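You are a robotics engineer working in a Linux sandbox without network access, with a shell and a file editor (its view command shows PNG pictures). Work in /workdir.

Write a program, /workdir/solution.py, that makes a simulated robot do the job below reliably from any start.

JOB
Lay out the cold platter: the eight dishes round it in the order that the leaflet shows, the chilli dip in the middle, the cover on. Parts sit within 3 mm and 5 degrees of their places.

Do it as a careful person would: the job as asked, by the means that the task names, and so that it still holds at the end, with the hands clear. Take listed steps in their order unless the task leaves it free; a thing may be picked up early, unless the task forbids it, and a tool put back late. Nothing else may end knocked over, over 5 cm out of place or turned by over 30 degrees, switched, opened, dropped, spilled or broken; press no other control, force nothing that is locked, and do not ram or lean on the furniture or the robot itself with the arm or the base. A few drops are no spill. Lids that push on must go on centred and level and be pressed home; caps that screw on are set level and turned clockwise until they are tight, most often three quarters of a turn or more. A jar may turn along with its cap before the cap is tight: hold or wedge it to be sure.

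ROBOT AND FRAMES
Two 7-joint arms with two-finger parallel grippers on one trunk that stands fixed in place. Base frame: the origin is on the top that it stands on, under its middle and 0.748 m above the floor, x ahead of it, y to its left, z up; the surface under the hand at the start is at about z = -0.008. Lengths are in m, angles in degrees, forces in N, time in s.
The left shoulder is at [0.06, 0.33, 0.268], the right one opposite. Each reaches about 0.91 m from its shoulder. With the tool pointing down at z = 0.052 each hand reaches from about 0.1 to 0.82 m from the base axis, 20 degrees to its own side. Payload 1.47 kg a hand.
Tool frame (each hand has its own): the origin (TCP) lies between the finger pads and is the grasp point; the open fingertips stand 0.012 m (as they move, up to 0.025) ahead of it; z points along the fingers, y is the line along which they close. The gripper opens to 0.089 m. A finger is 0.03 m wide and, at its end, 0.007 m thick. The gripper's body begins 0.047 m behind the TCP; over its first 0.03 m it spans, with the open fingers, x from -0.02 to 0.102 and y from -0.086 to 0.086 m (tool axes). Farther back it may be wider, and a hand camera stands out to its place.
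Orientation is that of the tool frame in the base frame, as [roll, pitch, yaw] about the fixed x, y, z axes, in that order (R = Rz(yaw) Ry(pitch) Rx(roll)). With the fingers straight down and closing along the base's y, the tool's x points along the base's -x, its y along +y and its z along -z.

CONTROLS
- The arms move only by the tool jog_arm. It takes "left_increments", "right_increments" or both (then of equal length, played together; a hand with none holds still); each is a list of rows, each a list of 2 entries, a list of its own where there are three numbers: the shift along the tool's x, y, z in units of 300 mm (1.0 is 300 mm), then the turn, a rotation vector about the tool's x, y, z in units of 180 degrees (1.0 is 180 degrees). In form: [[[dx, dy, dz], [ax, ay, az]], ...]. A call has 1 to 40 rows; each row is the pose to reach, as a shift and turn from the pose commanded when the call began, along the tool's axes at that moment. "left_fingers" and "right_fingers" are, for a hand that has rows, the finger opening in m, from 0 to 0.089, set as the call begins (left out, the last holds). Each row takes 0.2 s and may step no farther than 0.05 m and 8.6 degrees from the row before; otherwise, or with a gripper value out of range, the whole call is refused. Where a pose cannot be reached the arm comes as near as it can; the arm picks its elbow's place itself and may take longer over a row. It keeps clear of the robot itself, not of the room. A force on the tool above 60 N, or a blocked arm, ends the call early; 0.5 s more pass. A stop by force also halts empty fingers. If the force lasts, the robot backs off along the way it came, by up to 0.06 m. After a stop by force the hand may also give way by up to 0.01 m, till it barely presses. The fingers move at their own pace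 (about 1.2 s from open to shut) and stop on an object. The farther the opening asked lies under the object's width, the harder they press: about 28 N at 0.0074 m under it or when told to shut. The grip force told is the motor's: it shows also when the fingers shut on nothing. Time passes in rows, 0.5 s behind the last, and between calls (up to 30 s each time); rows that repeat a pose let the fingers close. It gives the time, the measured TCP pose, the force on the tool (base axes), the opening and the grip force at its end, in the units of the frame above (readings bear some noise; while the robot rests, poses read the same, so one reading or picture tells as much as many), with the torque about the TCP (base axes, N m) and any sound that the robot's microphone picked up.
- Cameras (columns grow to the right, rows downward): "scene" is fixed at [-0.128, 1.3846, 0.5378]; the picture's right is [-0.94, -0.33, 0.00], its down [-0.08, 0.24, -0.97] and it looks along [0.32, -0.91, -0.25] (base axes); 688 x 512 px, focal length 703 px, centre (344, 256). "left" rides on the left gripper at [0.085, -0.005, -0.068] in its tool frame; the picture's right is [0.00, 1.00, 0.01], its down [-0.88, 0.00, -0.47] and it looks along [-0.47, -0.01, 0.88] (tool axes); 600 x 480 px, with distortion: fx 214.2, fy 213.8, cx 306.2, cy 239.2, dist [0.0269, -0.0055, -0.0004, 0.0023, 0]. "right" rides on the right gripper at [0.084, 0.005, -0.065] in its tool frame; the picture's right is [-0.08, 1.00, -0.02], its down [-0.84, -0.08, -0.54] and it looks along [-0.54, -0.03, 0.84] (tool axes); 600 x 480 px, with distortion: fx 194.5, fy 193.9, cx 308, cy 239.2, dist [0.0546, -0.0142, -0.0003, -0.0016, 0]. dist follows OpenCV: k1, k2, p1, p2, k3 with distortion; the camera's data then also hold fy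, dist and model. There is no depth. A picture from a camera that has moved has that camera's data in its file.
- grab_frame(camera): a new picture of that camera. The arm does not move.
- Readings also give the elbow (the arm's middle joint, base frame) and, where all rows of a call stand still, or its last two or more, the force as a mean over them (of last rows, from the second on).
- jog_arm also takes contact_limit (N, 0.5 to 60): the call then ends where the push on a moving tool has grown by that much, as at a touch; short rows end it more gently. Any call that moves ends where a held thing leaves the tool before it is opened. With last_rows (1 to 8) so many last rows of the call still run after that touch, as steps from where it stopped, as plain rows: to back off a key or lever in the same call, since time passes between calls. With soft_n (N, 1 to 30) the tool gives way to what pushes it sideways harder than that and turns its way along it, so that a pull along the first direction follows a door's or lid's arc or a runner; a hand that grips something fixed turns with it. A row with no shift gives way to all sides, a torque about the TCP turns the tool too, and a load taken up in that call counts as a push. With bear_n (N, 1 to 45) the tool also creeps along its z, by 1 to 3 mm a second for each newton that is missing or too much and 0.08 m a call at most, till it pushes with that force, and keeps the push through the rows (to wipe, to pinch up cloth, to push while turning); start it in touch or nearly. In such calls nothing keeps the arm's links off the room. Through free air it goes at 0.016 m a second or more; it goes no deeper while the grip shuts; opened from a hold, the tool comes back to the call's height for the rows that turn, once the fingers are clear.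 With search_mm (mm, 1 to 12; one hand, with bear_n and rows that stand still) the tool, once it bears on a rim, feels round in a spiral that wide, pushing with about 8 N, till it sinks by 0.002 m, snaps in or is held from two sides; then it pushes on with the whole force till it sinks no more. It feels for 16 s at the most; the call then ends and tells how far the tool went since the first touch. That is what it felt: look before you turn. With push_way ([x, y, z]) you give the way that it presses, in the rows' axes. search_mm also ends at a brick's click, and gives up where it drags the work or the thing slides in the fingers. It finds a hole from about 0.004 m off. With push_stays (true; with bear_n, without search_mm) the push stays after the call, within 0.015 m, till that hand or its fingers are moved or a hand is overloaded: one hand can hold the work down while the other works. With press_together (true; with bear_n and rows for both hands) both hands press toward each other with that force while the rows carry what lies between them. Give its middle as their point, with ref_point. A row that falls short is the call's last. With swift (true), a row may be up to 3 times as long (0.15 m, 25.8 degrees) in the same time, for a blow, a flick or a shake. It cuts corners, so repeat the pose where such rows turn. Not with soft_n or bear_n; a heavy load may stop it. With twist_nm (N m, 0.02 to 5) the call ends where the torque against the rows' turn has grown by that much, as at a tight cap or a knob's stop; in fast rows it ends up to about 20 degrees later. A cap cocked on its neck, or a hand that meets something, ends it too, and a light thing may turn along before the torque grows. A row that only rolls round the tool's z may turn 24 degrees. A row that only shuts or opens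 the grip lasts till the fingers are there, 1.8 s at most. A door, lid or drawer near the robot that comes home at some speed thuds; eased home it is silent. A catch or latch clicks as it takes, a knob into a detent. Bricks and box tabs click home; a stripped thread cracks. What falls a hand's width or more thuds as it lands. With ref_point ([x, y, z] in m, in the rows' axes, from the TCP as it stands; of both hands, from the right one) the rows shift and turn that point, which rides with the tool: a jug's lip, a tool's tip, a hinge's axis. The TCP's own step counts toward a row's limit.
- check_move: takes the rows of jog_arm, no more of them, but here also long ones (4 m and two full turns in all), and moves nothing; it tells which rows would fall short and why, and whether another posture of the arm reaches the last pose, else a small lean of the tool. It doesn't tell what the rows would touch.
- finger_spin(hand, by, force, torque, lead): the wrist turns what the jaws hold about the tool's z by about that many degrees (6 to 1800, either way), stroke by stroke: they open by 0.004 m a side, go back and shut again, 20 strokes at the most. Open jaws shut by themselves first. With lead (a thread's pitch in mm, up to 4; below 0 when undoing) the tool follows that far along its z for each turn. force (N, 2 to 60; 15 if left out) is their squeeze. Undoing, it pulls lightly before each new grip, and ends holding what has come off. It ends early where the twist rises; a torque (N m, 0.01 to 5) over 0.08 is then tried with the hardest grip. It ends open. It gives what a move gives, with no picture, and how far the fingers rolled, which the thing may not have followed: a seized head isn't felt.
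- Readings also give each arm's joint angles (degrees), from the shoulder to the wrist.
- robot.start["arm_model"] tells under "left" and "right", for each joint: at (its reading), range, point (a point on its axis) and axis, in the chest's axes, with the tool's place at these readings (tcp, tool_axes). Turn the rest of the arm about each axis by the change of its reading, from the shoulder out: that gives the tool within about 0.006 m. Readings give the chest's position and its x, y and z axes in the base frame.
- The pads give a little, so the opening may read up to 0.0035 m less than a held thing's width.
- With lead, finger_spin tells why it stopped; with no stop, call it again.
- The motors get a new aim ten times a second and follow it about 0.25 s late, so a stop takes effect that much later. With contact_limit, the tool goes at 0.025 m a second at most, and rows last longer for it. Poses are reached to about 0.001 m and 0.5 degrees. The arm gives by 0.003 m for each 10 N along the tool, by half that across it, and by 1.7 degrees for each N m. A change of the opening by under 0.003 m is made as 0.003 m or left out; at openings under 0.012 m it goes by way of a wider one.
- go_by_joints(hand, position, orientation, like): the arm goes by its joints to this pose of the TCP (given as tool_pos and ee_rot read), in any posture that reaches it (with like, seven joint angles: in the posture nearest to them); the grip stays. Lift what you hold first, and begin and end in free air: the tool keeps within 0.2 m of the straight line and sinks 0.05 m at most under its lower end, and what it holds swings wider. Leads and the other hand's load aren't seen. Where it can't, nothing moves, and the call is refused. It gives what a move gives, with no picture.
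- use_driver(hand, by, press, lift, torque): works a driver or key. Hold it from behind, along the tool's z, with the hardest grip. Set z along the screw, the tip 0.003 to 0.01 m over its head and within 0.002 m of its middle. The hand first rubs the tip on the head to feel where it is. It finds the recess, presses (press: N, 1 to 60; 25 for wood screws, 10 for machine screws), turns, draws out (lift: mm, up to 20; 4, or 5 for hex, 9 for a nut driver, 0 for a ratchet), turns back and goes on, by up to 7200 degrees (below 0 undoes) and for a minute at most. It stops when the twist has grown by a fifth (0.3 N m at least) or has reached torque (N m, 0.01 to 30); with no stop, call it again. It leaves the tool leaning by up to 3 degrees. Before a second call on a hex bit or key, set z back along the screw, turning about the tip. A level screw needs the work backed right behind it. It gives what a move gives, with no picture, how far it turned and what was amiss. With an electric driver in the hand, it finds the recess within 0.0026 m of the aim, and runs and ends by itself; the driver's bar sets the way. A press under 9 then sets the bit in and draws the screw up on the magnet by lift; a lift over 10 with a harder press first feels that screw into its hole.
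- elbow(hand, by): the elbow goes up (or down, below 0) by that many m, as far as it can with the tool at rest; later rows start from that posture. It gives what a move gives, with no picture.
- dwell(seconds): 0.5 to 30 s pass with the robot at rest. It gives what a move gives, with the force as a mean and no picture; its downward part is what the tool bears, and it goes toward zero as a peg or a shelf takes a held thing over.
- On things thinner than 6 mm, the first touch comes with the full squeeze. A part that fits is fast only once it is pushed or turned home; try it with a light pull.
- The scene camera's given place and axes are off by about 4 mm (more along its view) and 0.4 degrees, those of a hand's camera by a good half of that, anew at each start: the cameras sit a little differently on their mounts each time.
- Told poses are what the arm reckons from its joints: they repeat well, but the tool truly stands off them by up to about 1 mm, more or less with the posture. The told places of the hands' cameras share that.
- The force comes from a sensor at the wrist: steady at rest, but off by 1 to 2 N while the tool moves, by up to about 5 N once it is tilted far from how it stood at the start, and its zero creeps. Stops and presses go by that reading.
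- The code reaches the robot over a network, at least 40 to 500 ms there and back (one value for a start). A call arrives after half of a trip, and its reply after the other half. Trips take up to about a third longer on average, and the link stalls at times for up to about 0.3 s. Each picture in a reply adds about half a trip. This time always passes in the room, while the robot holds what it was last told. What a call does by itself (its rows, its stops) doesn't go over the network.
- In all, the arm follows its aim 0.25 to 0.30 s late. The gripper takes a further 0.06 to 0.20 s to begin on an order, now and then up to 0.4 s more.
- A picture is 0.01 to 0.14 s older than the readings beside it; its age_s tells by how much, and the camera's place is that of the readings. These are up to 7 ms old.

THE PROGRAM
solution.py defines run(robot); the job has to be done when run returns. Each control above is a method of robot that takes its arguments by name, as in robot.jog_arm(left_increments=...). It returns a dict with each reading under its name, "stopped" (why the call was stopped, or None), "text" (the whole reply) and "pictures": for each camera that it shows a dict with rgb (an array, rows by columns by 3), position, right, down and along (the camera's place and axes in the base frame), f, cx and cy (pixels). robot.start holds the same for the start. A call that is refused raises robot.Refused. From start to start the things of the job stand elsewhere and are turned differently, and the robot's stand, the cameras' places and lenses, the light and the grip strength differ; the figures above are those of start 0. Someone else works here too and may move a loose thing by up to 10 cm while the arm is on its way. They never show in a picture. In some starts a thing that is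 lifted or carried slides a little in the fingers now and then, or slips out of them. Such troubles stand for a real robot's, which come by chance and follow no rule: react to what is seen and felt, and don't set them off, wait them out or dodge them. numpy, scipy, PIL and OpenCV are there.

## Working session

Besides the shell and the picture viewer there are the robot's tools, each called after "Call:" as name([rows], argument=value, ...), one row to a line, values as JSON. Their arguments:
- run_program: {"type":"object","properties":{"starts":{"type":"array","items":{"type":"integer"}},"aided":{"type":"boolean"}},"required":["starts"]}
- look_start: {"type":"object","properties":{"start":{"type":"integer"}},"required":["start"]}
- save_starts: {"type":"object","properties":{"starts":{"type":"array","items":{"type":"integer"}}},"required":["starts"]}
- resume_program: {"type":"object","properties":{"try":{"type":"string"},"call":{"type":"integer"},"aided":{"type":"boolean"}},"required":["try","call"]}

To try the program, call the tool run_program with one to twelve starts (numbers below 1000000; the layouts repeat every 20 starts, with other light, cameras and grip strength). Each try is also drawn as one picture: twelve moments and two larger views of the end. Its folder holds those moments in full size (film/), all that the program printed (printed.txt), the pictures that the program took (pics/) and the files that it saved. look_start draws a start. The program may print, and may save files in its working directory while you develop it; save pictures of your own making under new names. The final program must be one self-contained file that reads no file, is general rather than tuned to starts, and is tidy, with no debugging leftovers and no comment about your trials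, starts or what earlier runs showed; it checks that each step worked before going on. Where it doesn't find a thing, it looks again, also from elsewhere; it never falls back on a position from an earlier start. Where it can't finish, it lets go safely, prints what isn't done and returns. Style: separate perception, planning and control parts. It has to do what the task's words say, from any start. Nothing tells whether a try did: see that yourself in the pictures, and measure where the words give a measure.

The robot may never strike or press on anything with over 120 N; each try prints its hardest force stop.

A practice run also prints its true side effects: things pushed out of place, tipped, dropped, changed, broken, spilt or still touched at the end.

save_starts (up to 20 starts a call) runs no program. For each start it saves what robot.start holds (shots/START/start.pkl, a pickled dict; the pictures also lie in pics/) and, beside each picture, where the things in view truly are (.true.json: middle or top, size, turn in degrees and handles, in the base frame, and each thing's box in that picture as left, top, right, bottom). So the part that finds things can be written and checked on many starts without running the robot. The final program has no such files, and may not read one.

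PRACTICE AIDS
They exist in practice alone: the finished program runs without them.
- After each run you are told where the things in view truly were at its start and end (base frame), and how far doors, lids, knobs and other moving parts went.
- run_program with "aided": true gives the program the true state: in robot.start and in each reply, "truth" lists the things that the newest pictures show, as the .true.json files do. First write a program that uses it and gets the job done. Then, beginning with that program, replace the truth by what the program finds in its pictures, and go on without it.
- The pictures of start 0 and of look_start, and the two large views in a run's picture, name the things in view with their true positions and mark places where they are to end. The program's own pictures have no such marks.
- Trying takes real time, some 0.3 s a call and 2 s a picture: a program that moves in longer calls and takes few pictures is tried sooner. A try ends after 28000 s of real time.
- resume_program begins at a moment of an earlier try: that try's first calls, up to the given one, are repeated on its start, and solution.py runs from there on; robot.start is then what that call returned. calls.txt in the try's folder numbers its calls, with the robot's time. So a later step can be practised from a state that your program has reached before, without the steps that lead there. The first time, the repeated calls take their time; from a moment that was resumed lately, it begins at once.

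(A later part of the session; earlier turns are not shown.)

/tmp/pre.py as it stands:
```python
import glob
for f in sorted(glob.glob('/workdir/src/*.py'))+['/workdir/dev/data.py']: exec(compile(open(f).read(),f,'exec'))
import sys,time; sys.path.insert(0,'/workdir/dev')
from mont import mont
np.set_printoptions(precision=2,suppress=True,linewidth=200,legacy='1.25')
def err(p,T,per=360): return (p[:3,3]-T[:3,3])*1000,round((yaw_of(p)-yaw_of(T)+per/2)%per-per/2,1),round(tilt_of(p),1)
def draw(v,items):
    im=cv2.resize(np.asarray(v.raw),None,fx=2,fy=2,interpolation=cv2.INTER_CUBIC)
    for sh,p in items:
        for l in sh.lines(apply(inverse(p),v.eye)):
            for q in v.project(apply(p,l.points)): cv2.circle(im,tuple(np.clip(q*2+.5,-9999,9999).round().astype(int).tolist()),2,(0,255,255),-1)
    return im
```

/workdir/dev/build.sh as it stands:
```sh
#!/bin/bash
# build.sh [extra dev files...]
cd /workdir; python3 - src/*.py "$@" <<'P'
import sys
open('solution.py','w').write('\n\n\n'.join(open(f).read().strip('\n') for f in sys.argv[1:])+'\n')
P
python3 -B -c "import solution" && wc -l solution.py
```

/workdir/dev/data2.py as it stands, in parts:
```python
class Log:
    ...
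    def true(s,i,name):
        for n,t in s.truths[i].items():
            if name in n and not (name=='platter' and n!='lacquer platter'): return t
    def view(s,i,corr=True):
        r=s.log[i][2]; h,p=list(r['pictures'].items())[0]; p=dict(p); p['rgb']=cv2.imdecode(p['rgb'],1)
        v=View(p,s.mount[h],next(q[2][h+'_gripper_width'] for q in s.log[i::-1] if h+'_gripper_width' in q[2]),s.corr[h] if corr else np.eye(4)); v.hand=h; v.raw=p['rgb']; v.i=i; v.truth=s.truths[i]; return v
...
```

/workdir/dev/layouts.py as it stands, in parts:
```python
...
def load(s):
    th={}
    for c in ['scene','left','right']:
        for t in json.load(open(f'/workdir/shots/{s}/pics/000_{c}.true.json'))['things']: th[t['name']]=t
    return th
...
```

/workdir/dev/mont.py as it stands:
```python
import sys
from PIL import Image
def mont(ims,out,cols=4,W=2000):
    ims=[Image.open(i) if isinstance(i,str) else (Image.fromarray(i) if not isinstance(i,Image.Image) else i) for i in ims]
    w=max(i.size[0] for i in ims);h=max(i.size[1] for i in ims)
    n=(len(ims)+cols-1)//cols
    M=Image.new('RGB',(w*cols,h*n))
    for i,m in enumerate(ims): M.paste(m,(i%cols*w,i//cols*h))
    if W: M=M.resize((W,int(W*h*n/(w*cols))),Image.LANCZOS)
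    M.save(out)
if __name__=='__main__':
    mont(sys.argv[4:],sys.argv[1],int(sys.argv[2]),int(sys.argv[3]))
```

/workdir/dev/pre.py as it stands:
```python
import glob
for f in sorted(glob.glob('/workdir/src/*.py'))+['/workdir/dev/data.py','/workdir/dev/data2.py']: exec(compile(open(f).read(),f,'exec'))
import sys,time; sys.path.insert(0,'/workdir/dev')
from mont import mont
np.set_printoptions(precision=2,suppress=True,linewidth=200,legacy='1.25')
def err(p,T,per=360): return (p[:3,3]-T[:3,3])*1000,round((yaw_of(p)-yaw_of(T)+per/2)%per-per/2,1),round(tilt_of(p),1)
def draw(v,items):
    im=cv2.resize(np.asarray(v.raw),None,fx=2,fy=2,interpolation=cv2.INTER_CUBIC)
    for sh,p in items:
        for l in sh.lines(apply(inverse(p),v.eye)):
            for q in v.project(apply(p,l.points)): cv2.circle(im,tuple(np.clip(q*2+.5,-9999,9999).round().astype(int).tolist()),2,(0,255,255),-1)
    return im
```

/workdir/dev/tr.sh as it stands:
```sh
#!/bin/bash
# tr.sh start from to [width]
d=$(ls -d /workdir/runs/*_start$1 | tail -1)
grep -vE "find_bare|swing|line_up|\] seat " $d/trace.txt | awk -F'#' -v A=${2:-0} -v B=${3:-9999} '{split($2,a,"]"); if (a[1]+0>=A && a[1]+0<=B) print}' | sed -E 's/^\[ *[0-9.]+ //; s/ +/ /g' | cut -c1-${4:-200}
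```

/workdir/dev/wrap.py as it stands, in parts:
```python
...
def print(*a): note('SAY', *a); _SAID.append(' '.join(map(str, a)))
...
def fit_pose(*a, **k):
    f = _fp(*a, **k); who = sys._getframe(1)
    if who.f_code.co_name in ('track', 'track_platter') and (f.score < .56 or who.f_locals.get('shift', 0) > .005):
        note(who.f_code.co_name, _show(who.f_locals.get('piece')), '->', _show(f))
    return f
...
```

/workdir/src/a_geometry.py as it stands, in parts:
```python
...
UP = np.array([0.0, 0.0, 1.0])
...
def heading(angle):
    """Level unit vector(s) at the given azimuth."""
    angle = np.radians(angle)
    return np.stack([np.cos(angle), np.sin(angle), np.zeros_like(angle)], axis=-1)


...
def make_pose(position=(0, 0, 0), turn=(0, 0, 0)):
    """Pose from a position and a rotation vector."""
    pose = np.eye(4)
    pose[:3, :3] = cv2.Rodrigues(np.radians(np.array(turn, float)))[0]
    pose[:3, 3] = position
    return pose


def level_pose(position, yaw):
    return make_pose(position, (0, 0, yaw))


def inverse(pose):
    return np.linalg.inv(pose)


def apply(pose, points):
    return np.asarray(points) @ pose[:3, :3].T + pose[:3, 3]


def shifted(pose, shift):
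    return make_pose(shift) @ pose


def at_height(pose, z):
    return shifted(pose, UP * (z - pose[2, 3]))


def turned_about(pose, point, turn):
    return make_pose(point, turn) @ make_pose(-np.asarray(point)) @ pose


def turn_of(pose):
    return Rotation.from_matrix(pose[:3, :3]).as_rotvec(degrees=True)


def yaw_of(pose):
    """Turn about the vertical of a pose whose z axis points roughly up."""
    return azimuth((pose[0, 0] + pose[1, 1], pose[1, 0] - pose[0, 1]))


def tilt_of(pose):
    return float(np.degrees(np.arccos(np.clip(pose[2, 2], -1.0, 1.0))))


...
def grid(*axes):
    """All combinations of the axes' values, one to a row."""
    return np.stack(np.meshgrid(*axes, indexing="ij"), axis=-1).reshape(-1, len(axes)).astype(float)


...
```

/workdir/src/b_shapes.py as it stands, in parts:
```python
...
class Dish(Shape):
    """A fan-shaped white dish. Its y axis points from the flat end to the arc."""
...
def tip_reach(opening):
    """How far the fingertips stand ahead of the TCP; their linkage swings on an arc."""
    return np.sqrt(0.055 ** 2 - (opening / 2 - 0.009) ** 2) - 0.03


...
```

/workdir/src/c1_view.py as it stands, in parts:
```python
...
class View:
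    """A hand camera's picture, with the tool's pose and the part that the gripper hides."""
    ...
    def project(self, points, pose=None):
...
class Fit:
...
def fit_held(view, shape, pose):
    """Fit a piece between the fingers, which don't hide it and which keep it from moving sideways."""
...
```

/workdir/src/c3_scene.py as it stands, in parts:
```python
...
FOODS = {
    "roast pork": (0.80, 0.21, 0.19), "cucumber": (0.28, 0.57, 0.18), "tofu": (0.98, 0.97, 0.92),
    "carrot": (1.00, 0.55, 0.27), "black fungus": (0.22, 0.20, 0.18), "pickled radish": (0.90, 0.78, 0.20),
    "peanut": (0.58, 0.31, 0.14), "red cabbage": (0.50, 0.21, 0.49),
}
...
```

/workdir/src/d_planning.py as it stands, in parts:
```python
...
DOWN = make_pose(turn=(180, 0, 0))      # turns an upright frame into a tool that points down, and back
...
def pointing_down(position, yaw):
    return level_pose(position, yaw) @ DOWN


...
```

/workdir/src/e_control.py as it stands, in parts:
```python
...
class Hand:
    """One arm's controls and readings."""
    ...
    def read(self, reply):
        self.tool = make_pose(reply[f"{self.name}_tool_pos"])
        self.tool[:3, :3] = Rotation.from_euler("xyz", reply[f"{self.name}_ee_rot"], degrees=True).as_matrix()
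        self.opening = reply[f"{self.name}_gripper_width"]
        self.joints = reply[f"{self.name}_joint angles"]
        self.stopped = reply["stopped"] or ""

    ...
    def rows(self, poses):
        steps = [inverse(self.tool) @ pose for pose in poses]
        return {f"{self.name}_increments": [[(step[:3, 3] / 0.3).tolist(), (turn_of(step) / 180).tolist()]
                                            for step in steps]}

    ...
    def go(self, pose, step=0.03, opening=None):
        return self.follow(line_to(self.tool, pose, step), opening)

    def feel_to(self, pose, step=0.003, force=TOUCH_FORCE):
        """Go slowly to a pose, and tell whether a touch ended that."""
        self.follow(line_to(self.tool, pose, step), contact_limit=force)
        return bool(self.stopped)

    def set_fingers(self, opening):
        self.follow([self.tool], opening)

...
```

```bash
cd /workdir && cat > /tmp/a.py <<'E'
exec(open('/workdir/dev/pre.py').read())
L=Log(112348)
for a,b in ((22,27),(80,84),(97,101)):
    for i in range(a,b):
        n,k,r=L.log[i]; h=k.get('camera') or ('left' if 'left_increments' in k else 'right')
        print(i,n,r.get('clock'),r.get(h+'_tool_pos'),r.get(h+'_wrist_force'),(r.get('stopped') or '')[:70],L.true(i,'platter')['centre'],L.true(i,'tray')['centre'])
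print(L.true(99,'tray'),L.true(99,'platter')['size'])
i=[f for f in L.frames if f>99][1]; cv2.imwrite('/tmp/m.png',L.view(i).raw[...,::-1])
E
python3 /tmp/a.py; dev/tr.sh 27182 95 180 190 | grep -E "fit_held|choose|pick|feel|track" | head -24
```

```text
22 grab_frame None None None  [0.362, -0.182, 0.0] [0.301, 0.131, -0.004]
23 jog_arm 45.9 [0.3608, -0.1826, 0.0734] [0.1, -0.7, 0.7]  [0.353, -0.183, 0.0] [0.301, 0.131, -0.004]
24 grab_frame None None None  [0.339, -0.186, 0.0] [0.301, 0.131, -0.004]
25 jog_arm 47.2 [0.3469, -0.1849, 0.0581] [-0.1, -0.3, 0.4]  [0.278, -0.196, 0.0] [0.301, 0.131, -0.004]
26 jog_arm 51.3 [0.3477, -0.1847, 0.0301] [0.0, -0.6, 1.6] stopped in row 17 (right hand): the force on the tool changed by as mu [0.278, -0.196, 0.0] [0.301, 0.131, -0.004]
80 jog_arm 167.2 [0.2785, -0.1965, 0.0229] [0.1, 0.1, 0.3] stopped in row 20 (right hand): the force on the tool changed by as mu [0.278, -0.196, 0.0] [0.301, 0.131, -0.004]
81 jog_arm 168.5 [0.2783, -0.1965, 0.025] [0.1, -0.2, 0.1]  [0.278, -0.196, 0.0] [0.301, 0.131, -0.004]
82 jog_arm 171.6 [0.3069, -0.1806, 0.0254] [-1.3, -0.6, 2.4]  [0.282, -0.193, 0.0] [0.301, 0.131, -0.004]
83 jog_arm 173.3 [0.307, -0.1804, 0.0751] [-0.3, -0.3, 0.4]  [0.282, -0.193, 0.0] [0.301, 0.131, -0.004]
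97 jog_arm 204.2 [0.2819, -0.1925, 0.0225] [0.0, -0.3, 0.0] stopped in row 20 (right hand): the force on the tool changed by as mu [0.282, -0.193, 0.0] [0.301, 0.131, -0.004]
98 jog_arm 205.5 [0.2818, -0.1927, 0.0246] [0.0, -0.2, 0.0]  [0.282, -0.193, 0.0] [0.301, 0.131, -0.004]
99 jog_arm 208.6 [0.3101, -0.1762, 0.0246] [-1.9, -0.5, 2.8]  [0.285, -0.189, 0.0] [0.301, 0.131, -0.004]
100 jog_arm 210.3 [0.3102, -0.1761, 0.0749] [-0.4, -0.5, 0.7]  [0.285, -0.189, 0.0] [0.301, 0.131, -0.004]
{'name': 'brown tray', 'centre': [0.301, 0.131, -0.004], 'size': [0.288, 0.256, 0.012], 'yaw': -84.0, 'tilt': 0, 'foot_top_z': [-0.01, 0.002]} [0.214, 0.214, 0.019]
#96] choose_move [tofu:<[297.3 224.8 1.6] y127.4 t0.2> true[0.297, 0.226, 0.015] 127.0 t0] -> Move(tofu,left,seats=True,cost=0.7,Grip(180,p0,[6. 4.446],0.6)) 0.0s
#98] track tofu:<[297.3 224.8 1.6] y127.4 t0.2> true[0.297, 0.226, 0.015] 127.0 t0 -> Fit(0.77,1,<[297.3 225.4 1.2] y127.6 t0.3>)
#101] feel False [ 0.4 0.4 -0.1] [ 33. -17. -12. 172. -8. 24. -24.]
#102] pick [tofu:<[297.3 225.4 1.2] y127.6 t0.3> true[0.297, 0.225, 0.015] 127.0 t0] -> <[ 3. -0. 36.7] y180.0 t180.0> 0.1s
#105] fit_held [] -> Fit(0.53,1,<[ 309.6 -166.3 41.9] y154.1 t3.2>) 0.1s
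#107] feel True [ 1. -0.2 6.2] [ 56. 32. 8. 104. -6. 48. 37.]
#116] track chilli dip:<[369.6 236.3 2.1] y-0.0 t0.3> true[0.37, 0.237, 0.018] -96.0 t0 -> Fit(0.00,0,<[369.6 236.3 2.1] y-0.0 t0.3>)
#126] choose_move [tofu:<[ 316.3 -165.2 10.3] y150.6 t8.3> true[0.315, -0.165, 0.023] 151.0 t8] -> Move(tofu,right,seats=True,cost=0.5,Grip(180,p0,[6. 6.],0.3)) 0.0s
#128] track tofu:<[ 316.3 -165.2 10.3] y150.6 t8.3> true[0.315, -0.165, 0.023] 151.0 t8 -> Fit(0.63,1,<[ 323.5 -171.7 13.5] y153.7 t9.6>)
#131] feel False [ 0.1 -0.3 -0.2] [ 23. -7. 14. 159. -14. 32. 76.]
#132] pick [tofu:<[ 323.5 -171.7 13.5] y153.7 t9.6> true[0.315, -0.166, 0.023] 151.0 t8] -> <[ 6. -0. 36.7] y180.0 t180.0> 0.1s
#135] fit_held [] -> Fit(0.35,0,<[ 309.1 -160.7 43. ] y147.6 t6.1>) 0.1s
#137] feel True [ 0.4 -0. 17.7] [ 28. -12. 7. 163. 3. 28. 60.]
#138] feel True [-0.5 0.5 17.6] [ 28. -12. 7. 163. 3. 28. 60.]
#139] feel True [ 0.5 0.1 15.5] [ 28. -11. 8. 163. 3. 28. 60.]
#142] fit_held [] -> Fit(0.44,1,<[ 306.9 -160.2 41.3] y150.6 t3.2>) 0.1s
#145] fit_held [] -> Fit(0.44,1,<[ 312.1 -163.6 47.9] y150.6 t0.9>) 0.1s
#147] feel True [0.1 0.7 7.9] [ 25. -8. 10. 160. -2. 31. 63.]
#148] feel True [ 0.3 -0.5 7.8] [ 25. -8. 10. 159. -2. 32. 63.]
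#149] feel True [0.1 0.1 7.8] [ 25. -8. 10. 159. -2. 32. 63.]
#165] choose_move [tofu:<[ 309.9 -160.9 9.3] y149.6 t7.8> true[0.31, -0.163, 0.023] 150.0 t8] -> Move(tofu,right,seats=True,cost=0.4,Grip(180,p0,[6. 6.],0.3)) 0.0s
#167] track tofu:<[ 309.9 -160.9 9.3] y149.6 t7.8> true[0.31, -0.163, 0.023] 150.0 t8 -> Fit(0.63,1,<[ 310.2 -160.9 9.6] y149.5 t7.4>)
#170] feel False [ 0.5 -0.4 -0.3] [ 45. -9. -16. 162. 10. 28. 51.]
#171] pick [tofu:<[ 310.2 -160.9 9.6] y149.5 t7.4> true[0.311, -0.163, 0.023] 149.0 t8] -> <[ 0. -0. 36.7] y180.0 t180.0> 0.1s
```

View /tmp/m.png

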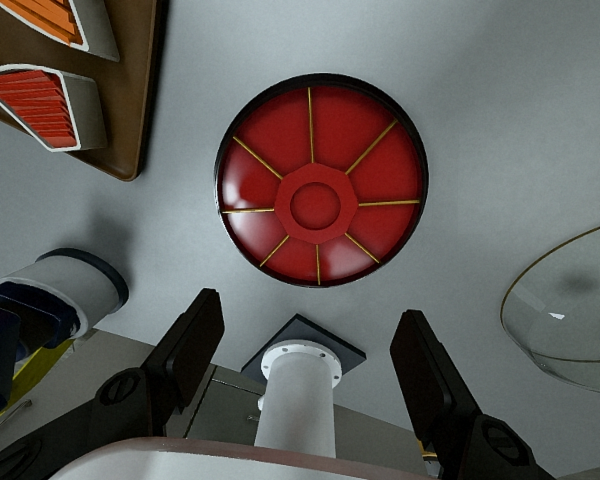

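```bash
cd /workdir && cat > dev/slide_test.py <<'E'
def run(robot):
    h = Hand(robot, 'right'); last = {}
    rd = h.read
    def read(r):
        rd(r); last['f'] = r['right_wrist_force']
        for t in r.get('truth') or []:
            if t['name'] == 'lacquer platter': last['p'] = np.array(t['centre']); last['t'] = t['tilt']
    h.read = read; h.read(robot.start)
    z0 = h.tool[2, 3]; R = h.tool.copy(); k = 1
    for name, lift, opening in (('lift2', .002, .02), ('lift.5', .0005, .02), ('lift0', 0, .02), ('press2', -.002, .02), ('lift2', .002, .02), ('lift.5', .0005, .02),('lift.5', .0005, .02), ('lift0', 0, .02), ('press2', -.002, .02)):
        h.go(at_height(h.tool, z0 + .04)); h.read(robot.jog_arm(**h.rows([h.tool]), right_fingers=opening))
        p = last['p'].copy(); T = R.copy(); T[:2, 3] = p[:2]
        h.go(at_height(T, z0 + .02)); h.feel_to(at_height(T, z0 - .02), .002)
        s = shifted(h.tool, lift * UP); h.go(s); f0 = last['f']
        st = h.feel_to(shifted(s, k * np.array([.0286, .0165, 0])), force=12); k = -k
        print(name, st, round(s[2, 3], 4), h.opening, f0, last['f'], ((last['p'] - p) * 1000).round(), last['t'])
E
dev/build.sh dev/slide_test.py; cat > /tmp/a.py <<'E'
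exec(open('/workdir/dev/pre.py').read())
import re,collections
res=collections.defaultdict(list)
for d in sorted(glob.glob('/workdir/runs/01[345]_*')+glob.glob('/workdir/runs/022_*')):
    L=Log(d); name=None
    for l in open(d+'/trace.txt'):
        m=re.search(r'\] pick \[([a-z ]+):',l)
        if m: name=m.group(1)
        m=re.search(r'#(\d+)\] fit_held.*Fit\(([\d.]+),\d,<\[(.*)\] y(\S+) t([\d.]+)',l)
        if m:
            i=int(m.group(1)); t=L.true(i,name.split()[-1] if name!='chilli dip' else 'chilli'); p=np.array(m.group(3).split(),float)
            e=np.linalg.norm(p[:2]-np.array(t['centre'][:2])*1000)
            res[name].append((e,float(m.group(2)),float(m.group(5))-t['tilt'],d.split('/')[-1],i))
for n,r in res.items():
    e=np.array([x[0] for x in r]); print(n,len(e),np.percentile(e,[50,90,100]),np.percentile([x[1] for x in r],[10,50]),[(round(x[0],1),x[1],round(x[2]),x[3][4:],x[4]) for x in r if x[0]>2.5])
E
python3 /tmp/a.py
```

```text
1815 solution.py
roast pork 30 [1.09 1.63 2.  ] [0.62 0.74] []
cucumber 33 [0.99 1.53 2.15] [0.61 0.71] []
tofu 37 [1.1  2.68 4.59] [0.47 0.61] [(2.5, 0.53, 0, 'start118', 234), (4.6, 0.53, 3, 'start27182', 105), (4.4, 0.35, -4, 'start27182', 135), (2.9, 0.44, -7, 'start27182', 142), (3.2, 0.44, -7, 'start27182', 145), (2.5, 0.59, 0, 'start331670', 130)]
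carrot 32 [1.12 1.86 1.99] [0.63 0.69] []
black fungus 34 [0.83 1.68 2.33] [0.62 0.71] []
pickled radish 31 [1.   1.71 2.19] [0.63 0.71] []
peanut 30 [1.   1.6  1.77] [0.61 0.7 ] []
red cabbage 30 [1.19 1.81 2.04] [0.59 0.69] []
chilli dip 31 [0.51 1.22 1.44] [0.59 0.67] []
cover 29 [0.7  1.11 1.75] [0.49 0.53] []
```

Call:
resume_program(try="022_start112348", call=80, aided=true)

```text
start 112348: the program crashed; ended at 167 s after 0 calls; force stops 0; side effects: the hand isn't clear of cp case; picture: runs/023_start112348/film.png
truly, at the start (base frame, m): lacquer platter middle [0.362, -0.182, 0.0], turned 68.0 degrees; roast pork dish middle [0.221, 0.037, 0.008], turned -48.0 degrees; cucumber dish middle [0.367, 0.245, 0.008], turned -16.0 degrees; tofu dish middle [0.401, 0.061, 0.008], turned 168.0 degrees; carrot dish middle [0.302, 0.046, 0.008], turned 97.0 degrees; black fungus dish middle [0.208, 0.217, 0.008], turned -143.0 degrees; pickled radish dish middle [0.295, 0.235, 0.008], turned -80.0 degrees; peanut dish middle [0.229, 0.127, 0.008], turned -156.0 degrees; red cabbage dish middle [0.38, 0.162, 0.008], turned -166.0 degrees; chilli dip pot middle [0.314, 0.116, 0.011], turned 0.0 degrees; platter cover middle [0.393, -0.515, 0.025], turned 107.0 degrees; cold platter leaflet middle [0.67, -0.349, 0.123], turned -77.0 degrees; brown tray middle [0.301, 0.131, -0.004], turned -84.0 degrees
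truly, at the end (base frame, m): lacquer platter middle [0.278, -0.196, 0.0], turned 63.0 degrees; roast pork dish middle [0.221, 0.037, 0.008], turned -48.0 degrees; cucumber dish middle [0.367, 0.245, 0.008], turned -16.0 degrees; tofu dish middle [0.401, 0.061, 0.008], turned 168.0 degrees; carrot dish middle [0.302, 0.046, 0.008], turned 97.0 degrees; black fungus dish middle [0.208, 0.217, 0.008], turned -143.0 degrees; pickled radish dish middle [0.295, 0.235, 0.008], turned -80.0 degrees; peanut dish middle [0.229, 0.127, 0.008], turned -156.0 degrees; red cabbage dish middle [0.38, 0.162, 0.008], turned -166.0 degrees; chilli dip pot middle [0.314, 0.116, 0.011], turned 0.0 degrees; platter cover middle [0.393, -0.515, 0.025], turned 107.0 degrees; brown tray middle [0.301, 0.131, -0.004], turned -84.0 degrees; black tray middle [0.163, -0.341, -0.313], turned -77.0 degrees; cold platter leaflet middle [0.67, -0.349, 0.123], turned -77.0 degrees
truly, parts that move: red mooncake box lid flap turns from 90 (shut) to 0 (open) degrees: 0 at the start, 0 to 0 on the way, 0 at the end
Traceback (most recent call last):
  File "solution.py", line 1801, in run
    h = Hand(robot, 'right'); last = {}
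  File "solution.py", line 1289, in __init__
    self.mount = inverse(self.tool) @ View.camera_pose(robot.start["pictures"][name])
                                                       ~~~~~~~~~~~~~~~~~~~~~~~^^^^^^
KeyError: 'right'
```

```bash
cd /workdir && sed -i "s/h = Hand(robot, 'right'); last = {}/h = Hand.__new__(Hand); h.robot, h.name = robot, 'right'; last = {}/" dev/slide_test.py && dev/build.sh dev/slide_test.py; cat dev/mkcal.py; cat dev/t_held.py
```

```text
1815 solution.py
exec(open('/workdir/dev/pre.py').read())
import re,os
for d in sorted(glob.glob('/workdir/runs/0[0-9][0-9]_*')):
    if not os.path.exists(d+'/trace.txt') or os.path.exists(d+'/cal.pkl'): continue
    L=Log(d); lines=open(d+'/trace.txt').read().split('\n'); idx=[]; sets=[]; table=None
    for l in lines:
        if 'find_bare_platter' in l: idx.append(int(re.search(r'#(\d+)',l)[1]))
        if '] calibrate' in l: sets.append(idx[-6:])
        if 'touch_hub' in l or 'feel_table' in l: table=float(l.split('->')[1].split()[0])
    corr={h:np.eye(4) for h in L.mount}; scale=None; last={}
    for s in sets: last[L.view(s[0]).hand]=s
    for h in ('right','left'):
        if h not in last: continue
        vs=[L.view(i,False) for i in last[h]]; fits=[find_bare_platter(v,np.array(L.true(v.i,'platter')['centre'])*(1,1,0),.13) for v in vs]
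        if scale is None: scale=calibrate(vs,fits)[2]
        corr[h]=calibrate(vs,fits,table,scale)[0]
    print(L.name,'scale',round(scale,4),round(L.scale,4),'table',table,round(L.table,4))
    pickle.dump((corr,scale,table),open(d+'/cal.pkl','wb')); pickle.dump(last,open(d+'/calviews.pkl','wb'))
exec(open('/workdir/dev/pre.py').read())
import re,os
def cases():
    for d in sorted(glob.glob('/workdir/runs/0[0-9][0-9]_*')):
        if not os.path.exists(d+'/trace.txt'): continue
        L=Log(d); name=None
        if not L.truths[-1]: continue
        for l in open(d+'/trace.txt'):
            m=re.search(r'pick \[([a-z ]+):.*-> <\[(.*)\] y(\S+) t(\S+)>',l)
            if m:
                name=m[1]; p=np.array(m[2].split(),float)/1000; held=make_pose(p)@level_pose((0,0,0),float(m[3]))@DOWN
            if 'fit_held' in l:
                i=int(re.search(r'#(\d+)',l)[1]); v=L.view(i)
                sh=Pot(L.scale) if 'dip' in name else Cover(L.scale) if name=='cover' else Dish(L.scale)
                yield L,v,name,sh,held,L.true(i,name)
def fit_held2(view, shape, pose):
    view, shape = copy.copy(view), copy.copy(shape)
    view.gripper, shape.held = np.zeros_like(view.gripper), True
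    axes=view.tool[:3,:3]
    fits=[fit_pose([view], shape, pose, (0.003, 0.0012, 0.002, 0.7, 2, 1.5), axes=axes)]
    for aside,pitch in grid((-.007,0,.007),(-7,0,7)):
        slid=shifted(turned_about(pose,apply(pose,shape.top),axes[:,1]*pitch),axes@(aside,0,.003))
        fits.append(fit_pose([view], shape, slid, (0.005, 0.0015, 0.005, 1, 5, 2), axes=axes))
    return max(fits,key=lambda f:f.score)
def show(f,sh,t):
    z=apply(f.pose,sh.body)[:,2]; c=apply(f.pose,UP*t['size'][2]/2)
    return np.hypot(*(c-t['centre'])[:2])*1000, f'{f.score:.2f} {((c-t["centre"])*1000).round(1)} tilt {tilt_of(f.pose):.1f}'
if __name__=='__main__':
  for L,v,name,sh,held,t in cases():
    a=fit_held(v,sh,v.tool@held); t0=time.time(); b=fit_held2(v,sh,v.tool@held)
    n=Fit(v.tool@held,0,0)
    if max(show(a,sh,t)[0],show(b,sh,t)[0],show(n,sh,t)[0])>2.2 or abs(tilt_of(b.pose)-t['tilt'])>2 or b.score<.55:
        print(L.name,v.i,name[:6],'| nom',show(n,sh,t)[1][5:],'|',show(a,sh,t)[1],'|',show(b,sh,t)[1],'| true',t['tilt'])
```

Call:
resume_program(try="022_start112348", call=80, aided=true)

```text
start 112348: the program ran to its end; ended at 257 s after 54 calls; force stops 0; side effects: cp case is still touched; picture: runs/024_start112348/film.png
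truly, at the start (base frame, m): lacquer platter middle [0.362, -0.182, 0.0], turned 68.0 degrees; roast pork dish middle [0.221, 0.037, 0.008], turned -48.0 degrees; cucumber dish middle [0.367, 0.245, 0.008], turned -16.0 degrees; tofu dish middle [0.401, 0.061, 0.008], turned 168.0 degrees; carrot dish middle [0.302, 0.046, 0.008], turned 97.0 degrees; black fungus dish middle [0.208, 0.217, 0.008], turned -143.0 degrees; pickled radish dish middle [0.295, 0.235, 0.008], turned -80.0 degrees; peanut dish middle [0.229, 0.127, 0.008], turned -156.0 degrees; red cabbage dish middle [0.38, 0.162, 0.008], turned -166.0 degrees; chilli dip pot middle [0.314, 0.116, 0.011], turned 0.0 degrees; platter cover middle [0.393, -0.515, 0.025], turned 107.0 degrees; cold platter leaflet middle [0.67, -0.349, 0.123], turned -77.0 degrees; brown tray middle [0.301, 0.131, -0.004], turned -84.0 degrees
truly, at the end (base frame, m): lacquer platter middle [0.265, -0.199, 0.0], turned 61.0 degrees; roast pork dish middle [0.221, 0.037, 0.008], turned -48.0 degrees; cucumber dish middle [0.367, 0.245, 0.008], turned -16.0 degrees; tofu dish middle [0.401, 0.061, 0.008], turned 168.0 degrees; carrot dish middle [0.302, 0.046, 0.008], turned 97.0 degrees; black fungus dish middle [0.208, 0.217, 0.008], turned -143.0 degrees; pickled radish dish middle [0.295, 0.235, 0.008], turned -80.0 degrees; peanut dish middle [0.229, 0.127, 0.008], turned -156.0 degrees; red cabbage dish middle [0.38, 0.162, 0.008], turned -166.0 degrees; platter cover middle [0.393, -0.515, 0.025], turned 107.0 degrees; brown tray middle [0.301, 0.131, -0.004], turned -84.0 degrees; black tray middle [0.163, -0.341, -0.313], turned -77.0 degrees; cold platter leaflet middle [0.67, -0.349, 0.123], turned -77.0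 degrees
lift2 False 0.0249 0.0207 [-0.3, -0.4, 0.5] [-2.4, -1.5, 2.4] [3. 2. 0.] 0
lift.5 False 0.0232 0.0207 [-0.3, -0.2, 0.6] [1.4, 0.1, 2.3] [-9. -6.  0.] 0
lift0 False 0.0227 0.0199 [0.0, 0.0, 0.5] [-3.5, -1.7, 1.8] [16. 12.  0.] 0
press2 False 0.0209 0.0203 [-2.0, -1.3, 7.7] [4.6, 2.2, 7.8] [-13.  -8.   0.] 0
lift2 False 0.025 0.0203 [-0.3, -0.3, 0.0] [-1.7, 0.1, 3.0] [3. 3. 0.] 0
lift.5 False 0.0233 0.0207 [-0.5, 0.1, 0.2] [0.5, 0.9, 2.5] [-6. -4.  0.] 0
lift.5 False 0.0233 0.0207 [0.3, 0.1, 0.3] [-1.0, -1.5, 2.6] [7. 8. 0.] 0
lift0 False 0.0228 0.0207 [0.1, -0.1, 0.3] [1.4, -0.2, 2.2] [-8. -6.  0.] 0
press2 True 0.0207 0.0179 [-2.3, -0.9, 7.1] [0.3, -1.3, 3.7] [0. 0. 0.] 0
```

```bash
cd /workdir && cat > dev/slide_test.py <<'E'
def run(robot):
    h = Hand.__new__(Hand); h.robot, h.name = robot, 'right'; last = {}
    rd = h.read
    def read(r):
        rd(r); last['f'] = r['right_wrist_force']
        for t in r.get('truth') or []:
            if t['name'] == 'lacquer platter': last['p'] = np.array(t['centre']); last['t'] = t['tilt']; last['y'] = t['yaw']
    h.read = read; h.read(robot.start)
    z0 = h.tool[2, 3]; k = 1; s = .214 / .225; table = -.0095; y0 = yaw_of(h.tool @ DOWN)
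    for r, tips, way in ((.105, .002, 30), (.105, .002, 210), (.105, .003, 120), (.103, .0015, 300), (.103, .002, 75), (.103, .002, 255)):
        h.go(at_height(h.tool, z0 + .04)); h.set_fingers(.026)
        p = last['p'].copy(); y = last['y']; a = y - 45
        T = pointing_down(p * (1, 1, 0) + r * s * heading(a) + UP * (table + .0084 * s + tips + tip_reach(.01)), a + 90)
        h.go(at_height(T, z0 + .03)); st = h.feel_to(T, .004); h.set_fingers(0); w = h.opening; f0 = last['f']; p1 = last['p'].copy()
        try: st2 = h.feel_to(shifted(h.tool, .033 * heading(way)), force=12)
        except Slip: st2 = 'slip'
        print(r, tips, way, st, st2, w, h.opening, f0, last['f'], ((p1 - p) * 1000).round(), ((last['p'] - p1) * 1000).round(), last['t'], last['y'] - y)
        h.set_fingers(.022)
    h.go(at_height(h.tool, z0 + .04))
E
dev/build.sh dev/slide_test.py; sed -i "s#for d in sorted(glob.glob('/workdir/runs/0\[0-9\]\[0-9\]_\*')):#for d in sys.argv[1:]:#" dev/mkcal.py; nproc; ls -d /workdir/runs/0{13,14,15,22}_* | OMP_NUM_THREADS=1 xargs -P4 -n3 python3 dev/mkcal.py >/dev/null
cat > /tmp/a.py <<'E'
exec(open('/workdir/dev/pre.py').read())
import re
C=[]
for d in sorted(glob.glob('/workdir/runs/01[0345]_*')+glob.glob('/workdir/runs/022_*')+glob.glob('/workdir/runs/009_*')):
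    L=Log(d); name=None
    for l in open(d+'/trace.txt'):
        m=re.search(r'pick \[([a-z ]+):.*-> <\[(.*)\] y(\S+) t(\S+)>',l)
        if m: name=m[1]; held=make_pose(np.array(m[2].split(),float)/1000)@level_pose((0,0,0),float(m[3]))@DOWN; ok=float(m[4])>179
        if 'fit_held' in l and ok and name in FOODS:
            i=int(re.search(r'#(\d+)',l)[1]); v=L.view(i)
            if name=='tofu' or L.true(i,name)['tilt']>1 or i%5==0:
                v.truth=None; v.rgb=v.rgb.astype(np.float16); C.append((L.name,L.scale,v,name,held,L.true(i,name)))
import types
pickle.dump([(a,b,v.__dict__,*r) for a,b,v,*r in C],open('/tmp/held.pkl','wb')); print(len(C))
ims=[]
for n,s,v,name,held,t in C:
    if (n[4:],v.i) in (('start27182',105),('start27182',135),('start118',234)):
        v.rgb=v.rgb.astype(np.float32); sh=Dish(s); f=fit_held(v,sh,v.tool@held); sh.held=True
        im=draw(v,[(sh,f.pose)]); x,y=(v.project(np.array(t['centre']))*2).astype(int); ims.append(im[y-200:y+200,x-200:x+200])
cv2.imwrite('/tmp/m.png',np.hstack(ims)[...,::-1])
E
python3 /tmp/a.py
```

```text
1818 solution.py
2
104
```

Call:
resume_program(try="022_start112348", call=80, aided=true)

```text
start 112348: the program ran to its end; ended at 238 s after 43 calls; force stops 0; side effects: none; picture: runs/025_start112348/film.png
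truly, at the start (base frame, m): lacquer platter middle [0.362, -0.182, 0.0], turned 68.0 degrees; roast pork dish middle [0.221, 0.037, 0.008], turned -48.0 degrees; cucumber dish middle [0.367, 0.245, 0.008], turned -16.0 degrees; tofu dish middle [0.401, 0.061, 0.008], turned 168.0 degrees; carrot dish middle [0.302, 0.046, 0.008], turned 97.0 degrees; black fungus dish middle [0.208, 0.217, 0.008], turned -143.0 degrees; pickled radish dish middle [0.295, 0.235, 0.008], turned -80.0 degrees; peanut dish middle [0.229, 0.127, 0.008], turned -156.0 degrees; red cabbage dish middle [0.38, 0.162, 0.008], turned -166.0 degrees; chilli dip pot middle [0.314, 0.116, 0.011], turned 0.0 degrees; platter cover middle [0.393, -0.515, 0.025], turned 107.0 degrees; cold platter leaflet middle [0.67, -0.349, 0.123], turned -77.0 degrees; brown tray middle [0.301, 0.131, -0.004], turned -84.0 degrees
truly, at the end (base frame, m): lacquer platter middle [0.271, -0.219, 0.0], turned 60.0 degrees; roast pork dish middle [0.221, 0.037, 0.008], turned -48.0 degrees; cucumber dish middle [0.367, 0.245, 0.008], turned -16.0 degrees; tofu dish middle [0.401, 0.061, 0.008], turned 168.0 degrees; carrot dish middle [0.302, 0.046, 0.008], turned 97.0 degrees; black fungus dish middle [0.208, 0.217, 0.008], turned -143.0 degrees; pickled radish dish middle [0.295, 0.235, 0.008], turned -80.0 degrees; peanut dish middle [0.229, 0.127, 0.008], turned -156.0 degrees; red cabbage dish middle [0.38, 0.162, 0.008], turned -166.0 degrees; chilli dip pot middle [0.314, 0.116, 0.011], turned 0.0 degrees; platter cover middle [0.393, -0.515, 0.025], turned 107.0 degrees; cold platter leaflet middle [0.67, -0.349, 0.123], turned -77.0 degrees; brown tray middle [0.301, 0.131, -0.004], turned -84.0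 degrees
0.105 0.002 30 False False 0.0043 0.0043 [-1.6, -3.1, 1.4] [-1.1, -0.9, -0.1] [0. 0. 0.] [30. 17.  0.] 0 0.0
0.105 0.002 210 False False 0.0043 0.0043 [-2.4, -1.1, 0.4] [2.7, 1.4, -0.1] [0. 0. 0.] [-27. -15.   0.] 0 -1.0
0.105 0.003 120 False False 0.0043 0.0043 [-2.3, -1.3, 0.1] [1.1, -1.4, 0.0] [1. 0. 0.] [-16.  28.   0.] 0 1.0
0.103 0.0015 300 False False 0.0043 0.0043 [1.0, -0.3, 0.2] [-1.1, 1.2, -0.2] [ 0. -1.  0.] [ 15. -26.   0.] 0 -1.0
0.103 0.002 75 False True 0.0043 0.0043 [1.3, 0.9, 0.3] [0.5, 0.0, 0.0] [0. 0. 0.] [0. 4. 0.] 0 -1.0
0.103 0.002 255 False False 0.0043 0.0043 [1.3, 0.0, 0.5] [0.7, 2.6, 0.1] [0. 0. 0.] [ -9. -29.   0.] 0 -1.0
```

View /tmp/m.png

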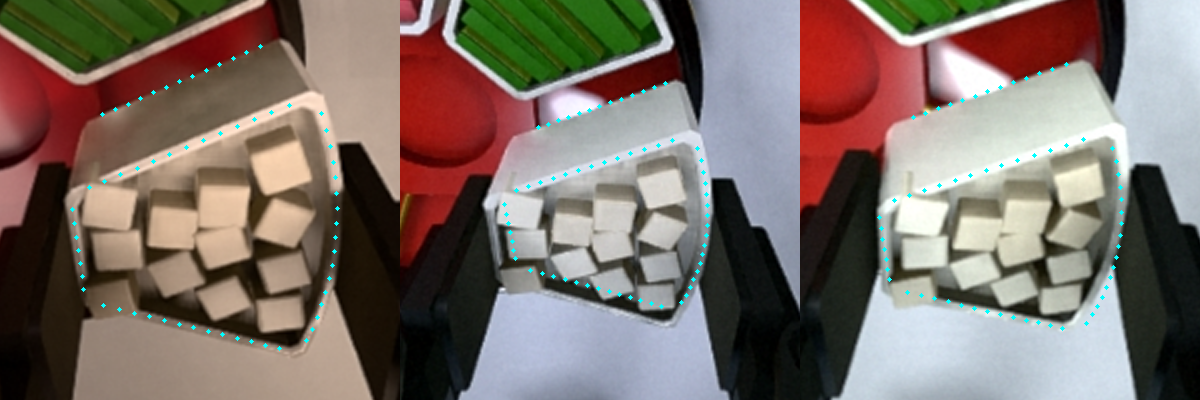

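```bash
cd /workdir && cat > /tmp/b.py <<'E'
exec(open('/workdir/dev/pre.py').read())
C=pickle.load(open('/tmp/held.pkl','rb')); out=[]
for n,s,vd,name,held,t in C:
    v=View.__new__(View); v.__dict__.update(vd); v.rgb=v.rgb.astype(np.float32); v._channels={}
    sh=Dish(s); sh.held=True; v.gripper=np.zeros_like(v.gripper); pose=v.tool@held; axes=v.tool[:3,:3]
    def info(f):
        c=apply(f.pose,UP*t['size'][2]/2)
        return (f.score,np.hypot(*(c-t['centre'])[:2])*1000,tilt_of(f.pose)-t['tilt'],*((apply(f.pose,sh.top)-apply(pose,sh.top))@axes*1000),*(turn_of(f.pose@inverse(pose))@axes))
    rec={}
    for key,sp in (('a',(0.005, 0.0015, 0.005, 1, 5, 2)),('b',(0.005, 0.0006, 0.005, 0.5, 5, 1.5))):
        fits=[fit_pose([v], sh, pose, (0.003, 0.0012, 0.002, 0.7, 2, 1.5), axes=axes)]
        for aside,pitch in grid((-.007,0,.007),(-7,0,7)):
            slid=shifted(turned_about(pose,apply(pose,sh.top),axes[:,1]*pitch),axes@(aside,0,.003))
            fits.append(fit_pose([v], sh, slid, sp, axes=axes))
        rec[key]=np.array([info(f) for f in fits])
    out.append((n,v.i,name,info(Fit(pose)),rec))
pickle.dump(out,open('/tmp/held_out.pkl','wb'))
for n,i,name,nom,rec in out:
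    r=rec['a']; k=np.argmax(r[:,0]+.01*(np.arange(10)==0))
    if k and (r[k,1]>2.2 or r[0,1]>2.2 or abs(r[0,2])>2.5 or abs(r[k,2])>2.5): print(n[9:],i,name[:5],'nom %.1f'%nom[1],r[0,:3],r[k].round(2))
E
python3 /tmp/b.py
```

```text
102 105 tofu nom 1.0 [0.5  0.33 0.45] [ 0.53  4.07  2.78 -4.77  2.11  7.78 -1.67  2.32 -1.68]
104 87 cucum nom 5.9 [ 0.22 11.56 -3.68] [ 0.61  0.73 -1.4   7.61 -0.18  5.42  0.94 -3.94 -0.56]
104 90 cucum nom 6.4 [ 0.22 12.14  1.38] [ 0.62  0.53 -0.63  7.59 -0.2   5.44  0.79 -3.92 -0.63]
104 105 tofu nom 2.3 [ 0.17  5.57 -3.78] [ 0.61  1.05 -0.31  3.15 -0.06 14.75  1.4  -5.43 -0.68]
104 108 tofu nom 3.0 [0.2  6.67 2.75] [ 0.61  1.3  -0.33  3.4  -0.18 14.37  1.02 -4.97 -0.85]
27182 105 tofu nom 1.1 [0.51 1.54 0.41] [ 0.53  4.71  3.19 -3.58  1.54  6.27 -1.99  2.31 -1.84]
27182 135 tofu nom 9.7 [ 0.28  7.37 -7.13] [ 0.35  0.9  -6.07 -9.18  0.87  2.47  3.27  1.6  -1.4 ]
27182 142 tofu nom 9.7 [ 0.42  3.13 -8.57] [ 0.48  0.83 -0.92 -8.11  0.94  3.65  5.24 -7.53  3.19]
27182 145 tofu nom 10.2 [ 0.43  3.87 -6.11] [ 0.45  3.38 -7.73 -6.79  0.82  4.37  3.34 -0.23  0.98]
577352 161 black nom 1.1 [ 0.45  2.54 -2.96] [ 0.74  1.14 -0.7  -1.24 -0.09  8.27 -1.1   3.91  0.17]
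```

```bash
cd /workdir && cat > /tmp/c.py <<'E'
import pickle,numpy as np
np.set_printoptions(precision=2,suppress=True,linewidth=200)
out=pickle.load(open('/tmp/held_out.pkl','rb'))
for key in 'ab':
  for bonus,ky in ((.01,0),(.04,0),(.06,0),(.1,0),(.03,.02),(.05,.03)):
    e=[]
    for n,i,name,nom,rec in out:
        if '27182' in n and i in (135,142,145): continue
        r=rec[key]; k=np.argmax(r[:,0]+bonus*(np.arange(10)==0)-ky*abs(r[:,4])); e.append((r[k,1],abs(r[k,2])))
    e=np.array(e); print(key,bonus,ky,np.percentile(e[:,0],[50,90,97,100]),np.percentile(e[:,1],[50,90,100]))
print(sorted(round(float(rec['a'][1:,0].max()-rec['a'][0,0]),2) for *_,rec in out)[-22:])
E
python3 /tmp/c.py; cat > /tmp/a.py <<'E'
exec(open('/workdir/dev/pre.py').read())
import re,collections
res=collections.defaultdict(list)
for d in sorted(glob.glob('/workdir/runs/01[3-9]_*/trace.txt')+glob.glob('/workdir/runs/02[02]_*/trace.txt')):
    for l in open(d):
        m=re.search(r'#(\d+)\] pick \[([a-z ]+):<\[([^\]]*)\] y(\S+) t([\d.]+)> true\[([^\]]*)\] (\S+) t(\d+)',l)
        if m and int(m[8])<12:
            e=np.linalg.norm(np.array(m[3].split(),float)[:2]-np.array(m[6].split(','),float)[:2]*1000)-.27*int(m[8])
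            res[m[2]].append((round(e,1),round(float(m[5])-int(m[8]),1),int(m[8]),d.split('/')[-2][9:],m[1]))
for n,r in res.items(): print(n,len(r),np.percentile([x[0] for x in r],[50,90]),[x for x in r if x[0]>2.5])
E
python3 /tmp/a.py
```

```text
a 0.01 0 [1.01 1.58 2.02 4.71] [0.37 0.7  3.19]
a 0.04 0 [0.97 1.57 1.83 2.29] [0.37 0.69 1.4 ]
a 0.06 0 [0.97 1.57 1.83 2.29] [0.37 0.69 1.4 ]
a 0.1 0 [0.97 1.57 1.83 2.29] [0.37 0.69 1.4 ]
a 0.03 0.02 [0.97 1.57 1.83 2.29] [0.37 0.69 1.4 ]
a 0.05 0.03 [0.97 1.57 1.83 2.29] [0.37 0.69 1.35]
b 0.01 0 [0.96 1.58 1.91 4.88] [0.37 0.7  2.58]
b 0.04 0 [0.97 1.57 1.83 2.29] [0.37 0.69 1.59]
b 0.06 0 [0.97 1.57 1.83 2.29] [0.37 0.69 1.59]
b 0.1 0 [0.97 1.57 1.83 2.29] [0.37 0.69 1.59]
b 0.03 0.02 [0.97 1.57 1.83 2.29] [0.38 0.69 1.54]
b 0.05 0.03 [0.97 1.57 1.83 2.29] [0.38 0.69 1.48]
[0.0, 0.0, 0.0, -0.0, 0.0, 0.0, 0.0, 0.0, 0.0, 0.0, 0.01, 0.02, 0.03, 0.03, 0.07, 0.08, 0.21, 0.29, 0.39, 0.4, 0.41, 0.44]
roast pork 43 [0.7 1.4] [(3.0, 0.1, 0, '121', '73'), (2.8, 0.1, 0, '3141', '60')]
cucumber 46 [0.7 1.5] []
tofu 49 [0.8  1.42] [(8.1, 1.6, 8, '27182', '132')]
carrot 45 [0.7  1.82] []
black fungus 46 [1.  1.7] [(2.7, 0.1, 0, '109', '161')]
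pickled radish 45 [0.8 1.4] []
peanut 45 [0.8 1.6] []
red cabbage 41 [0.8 1.3] []
chilli dip 41 [0.6 1.3] []
cover 38 [1.05 2.01] [(4.8, 2.1, 0, '109', '262'), (4.8, 2.2, 0, '129', '341'), (3.1, 1.4, 0, '3141', '238')]
```

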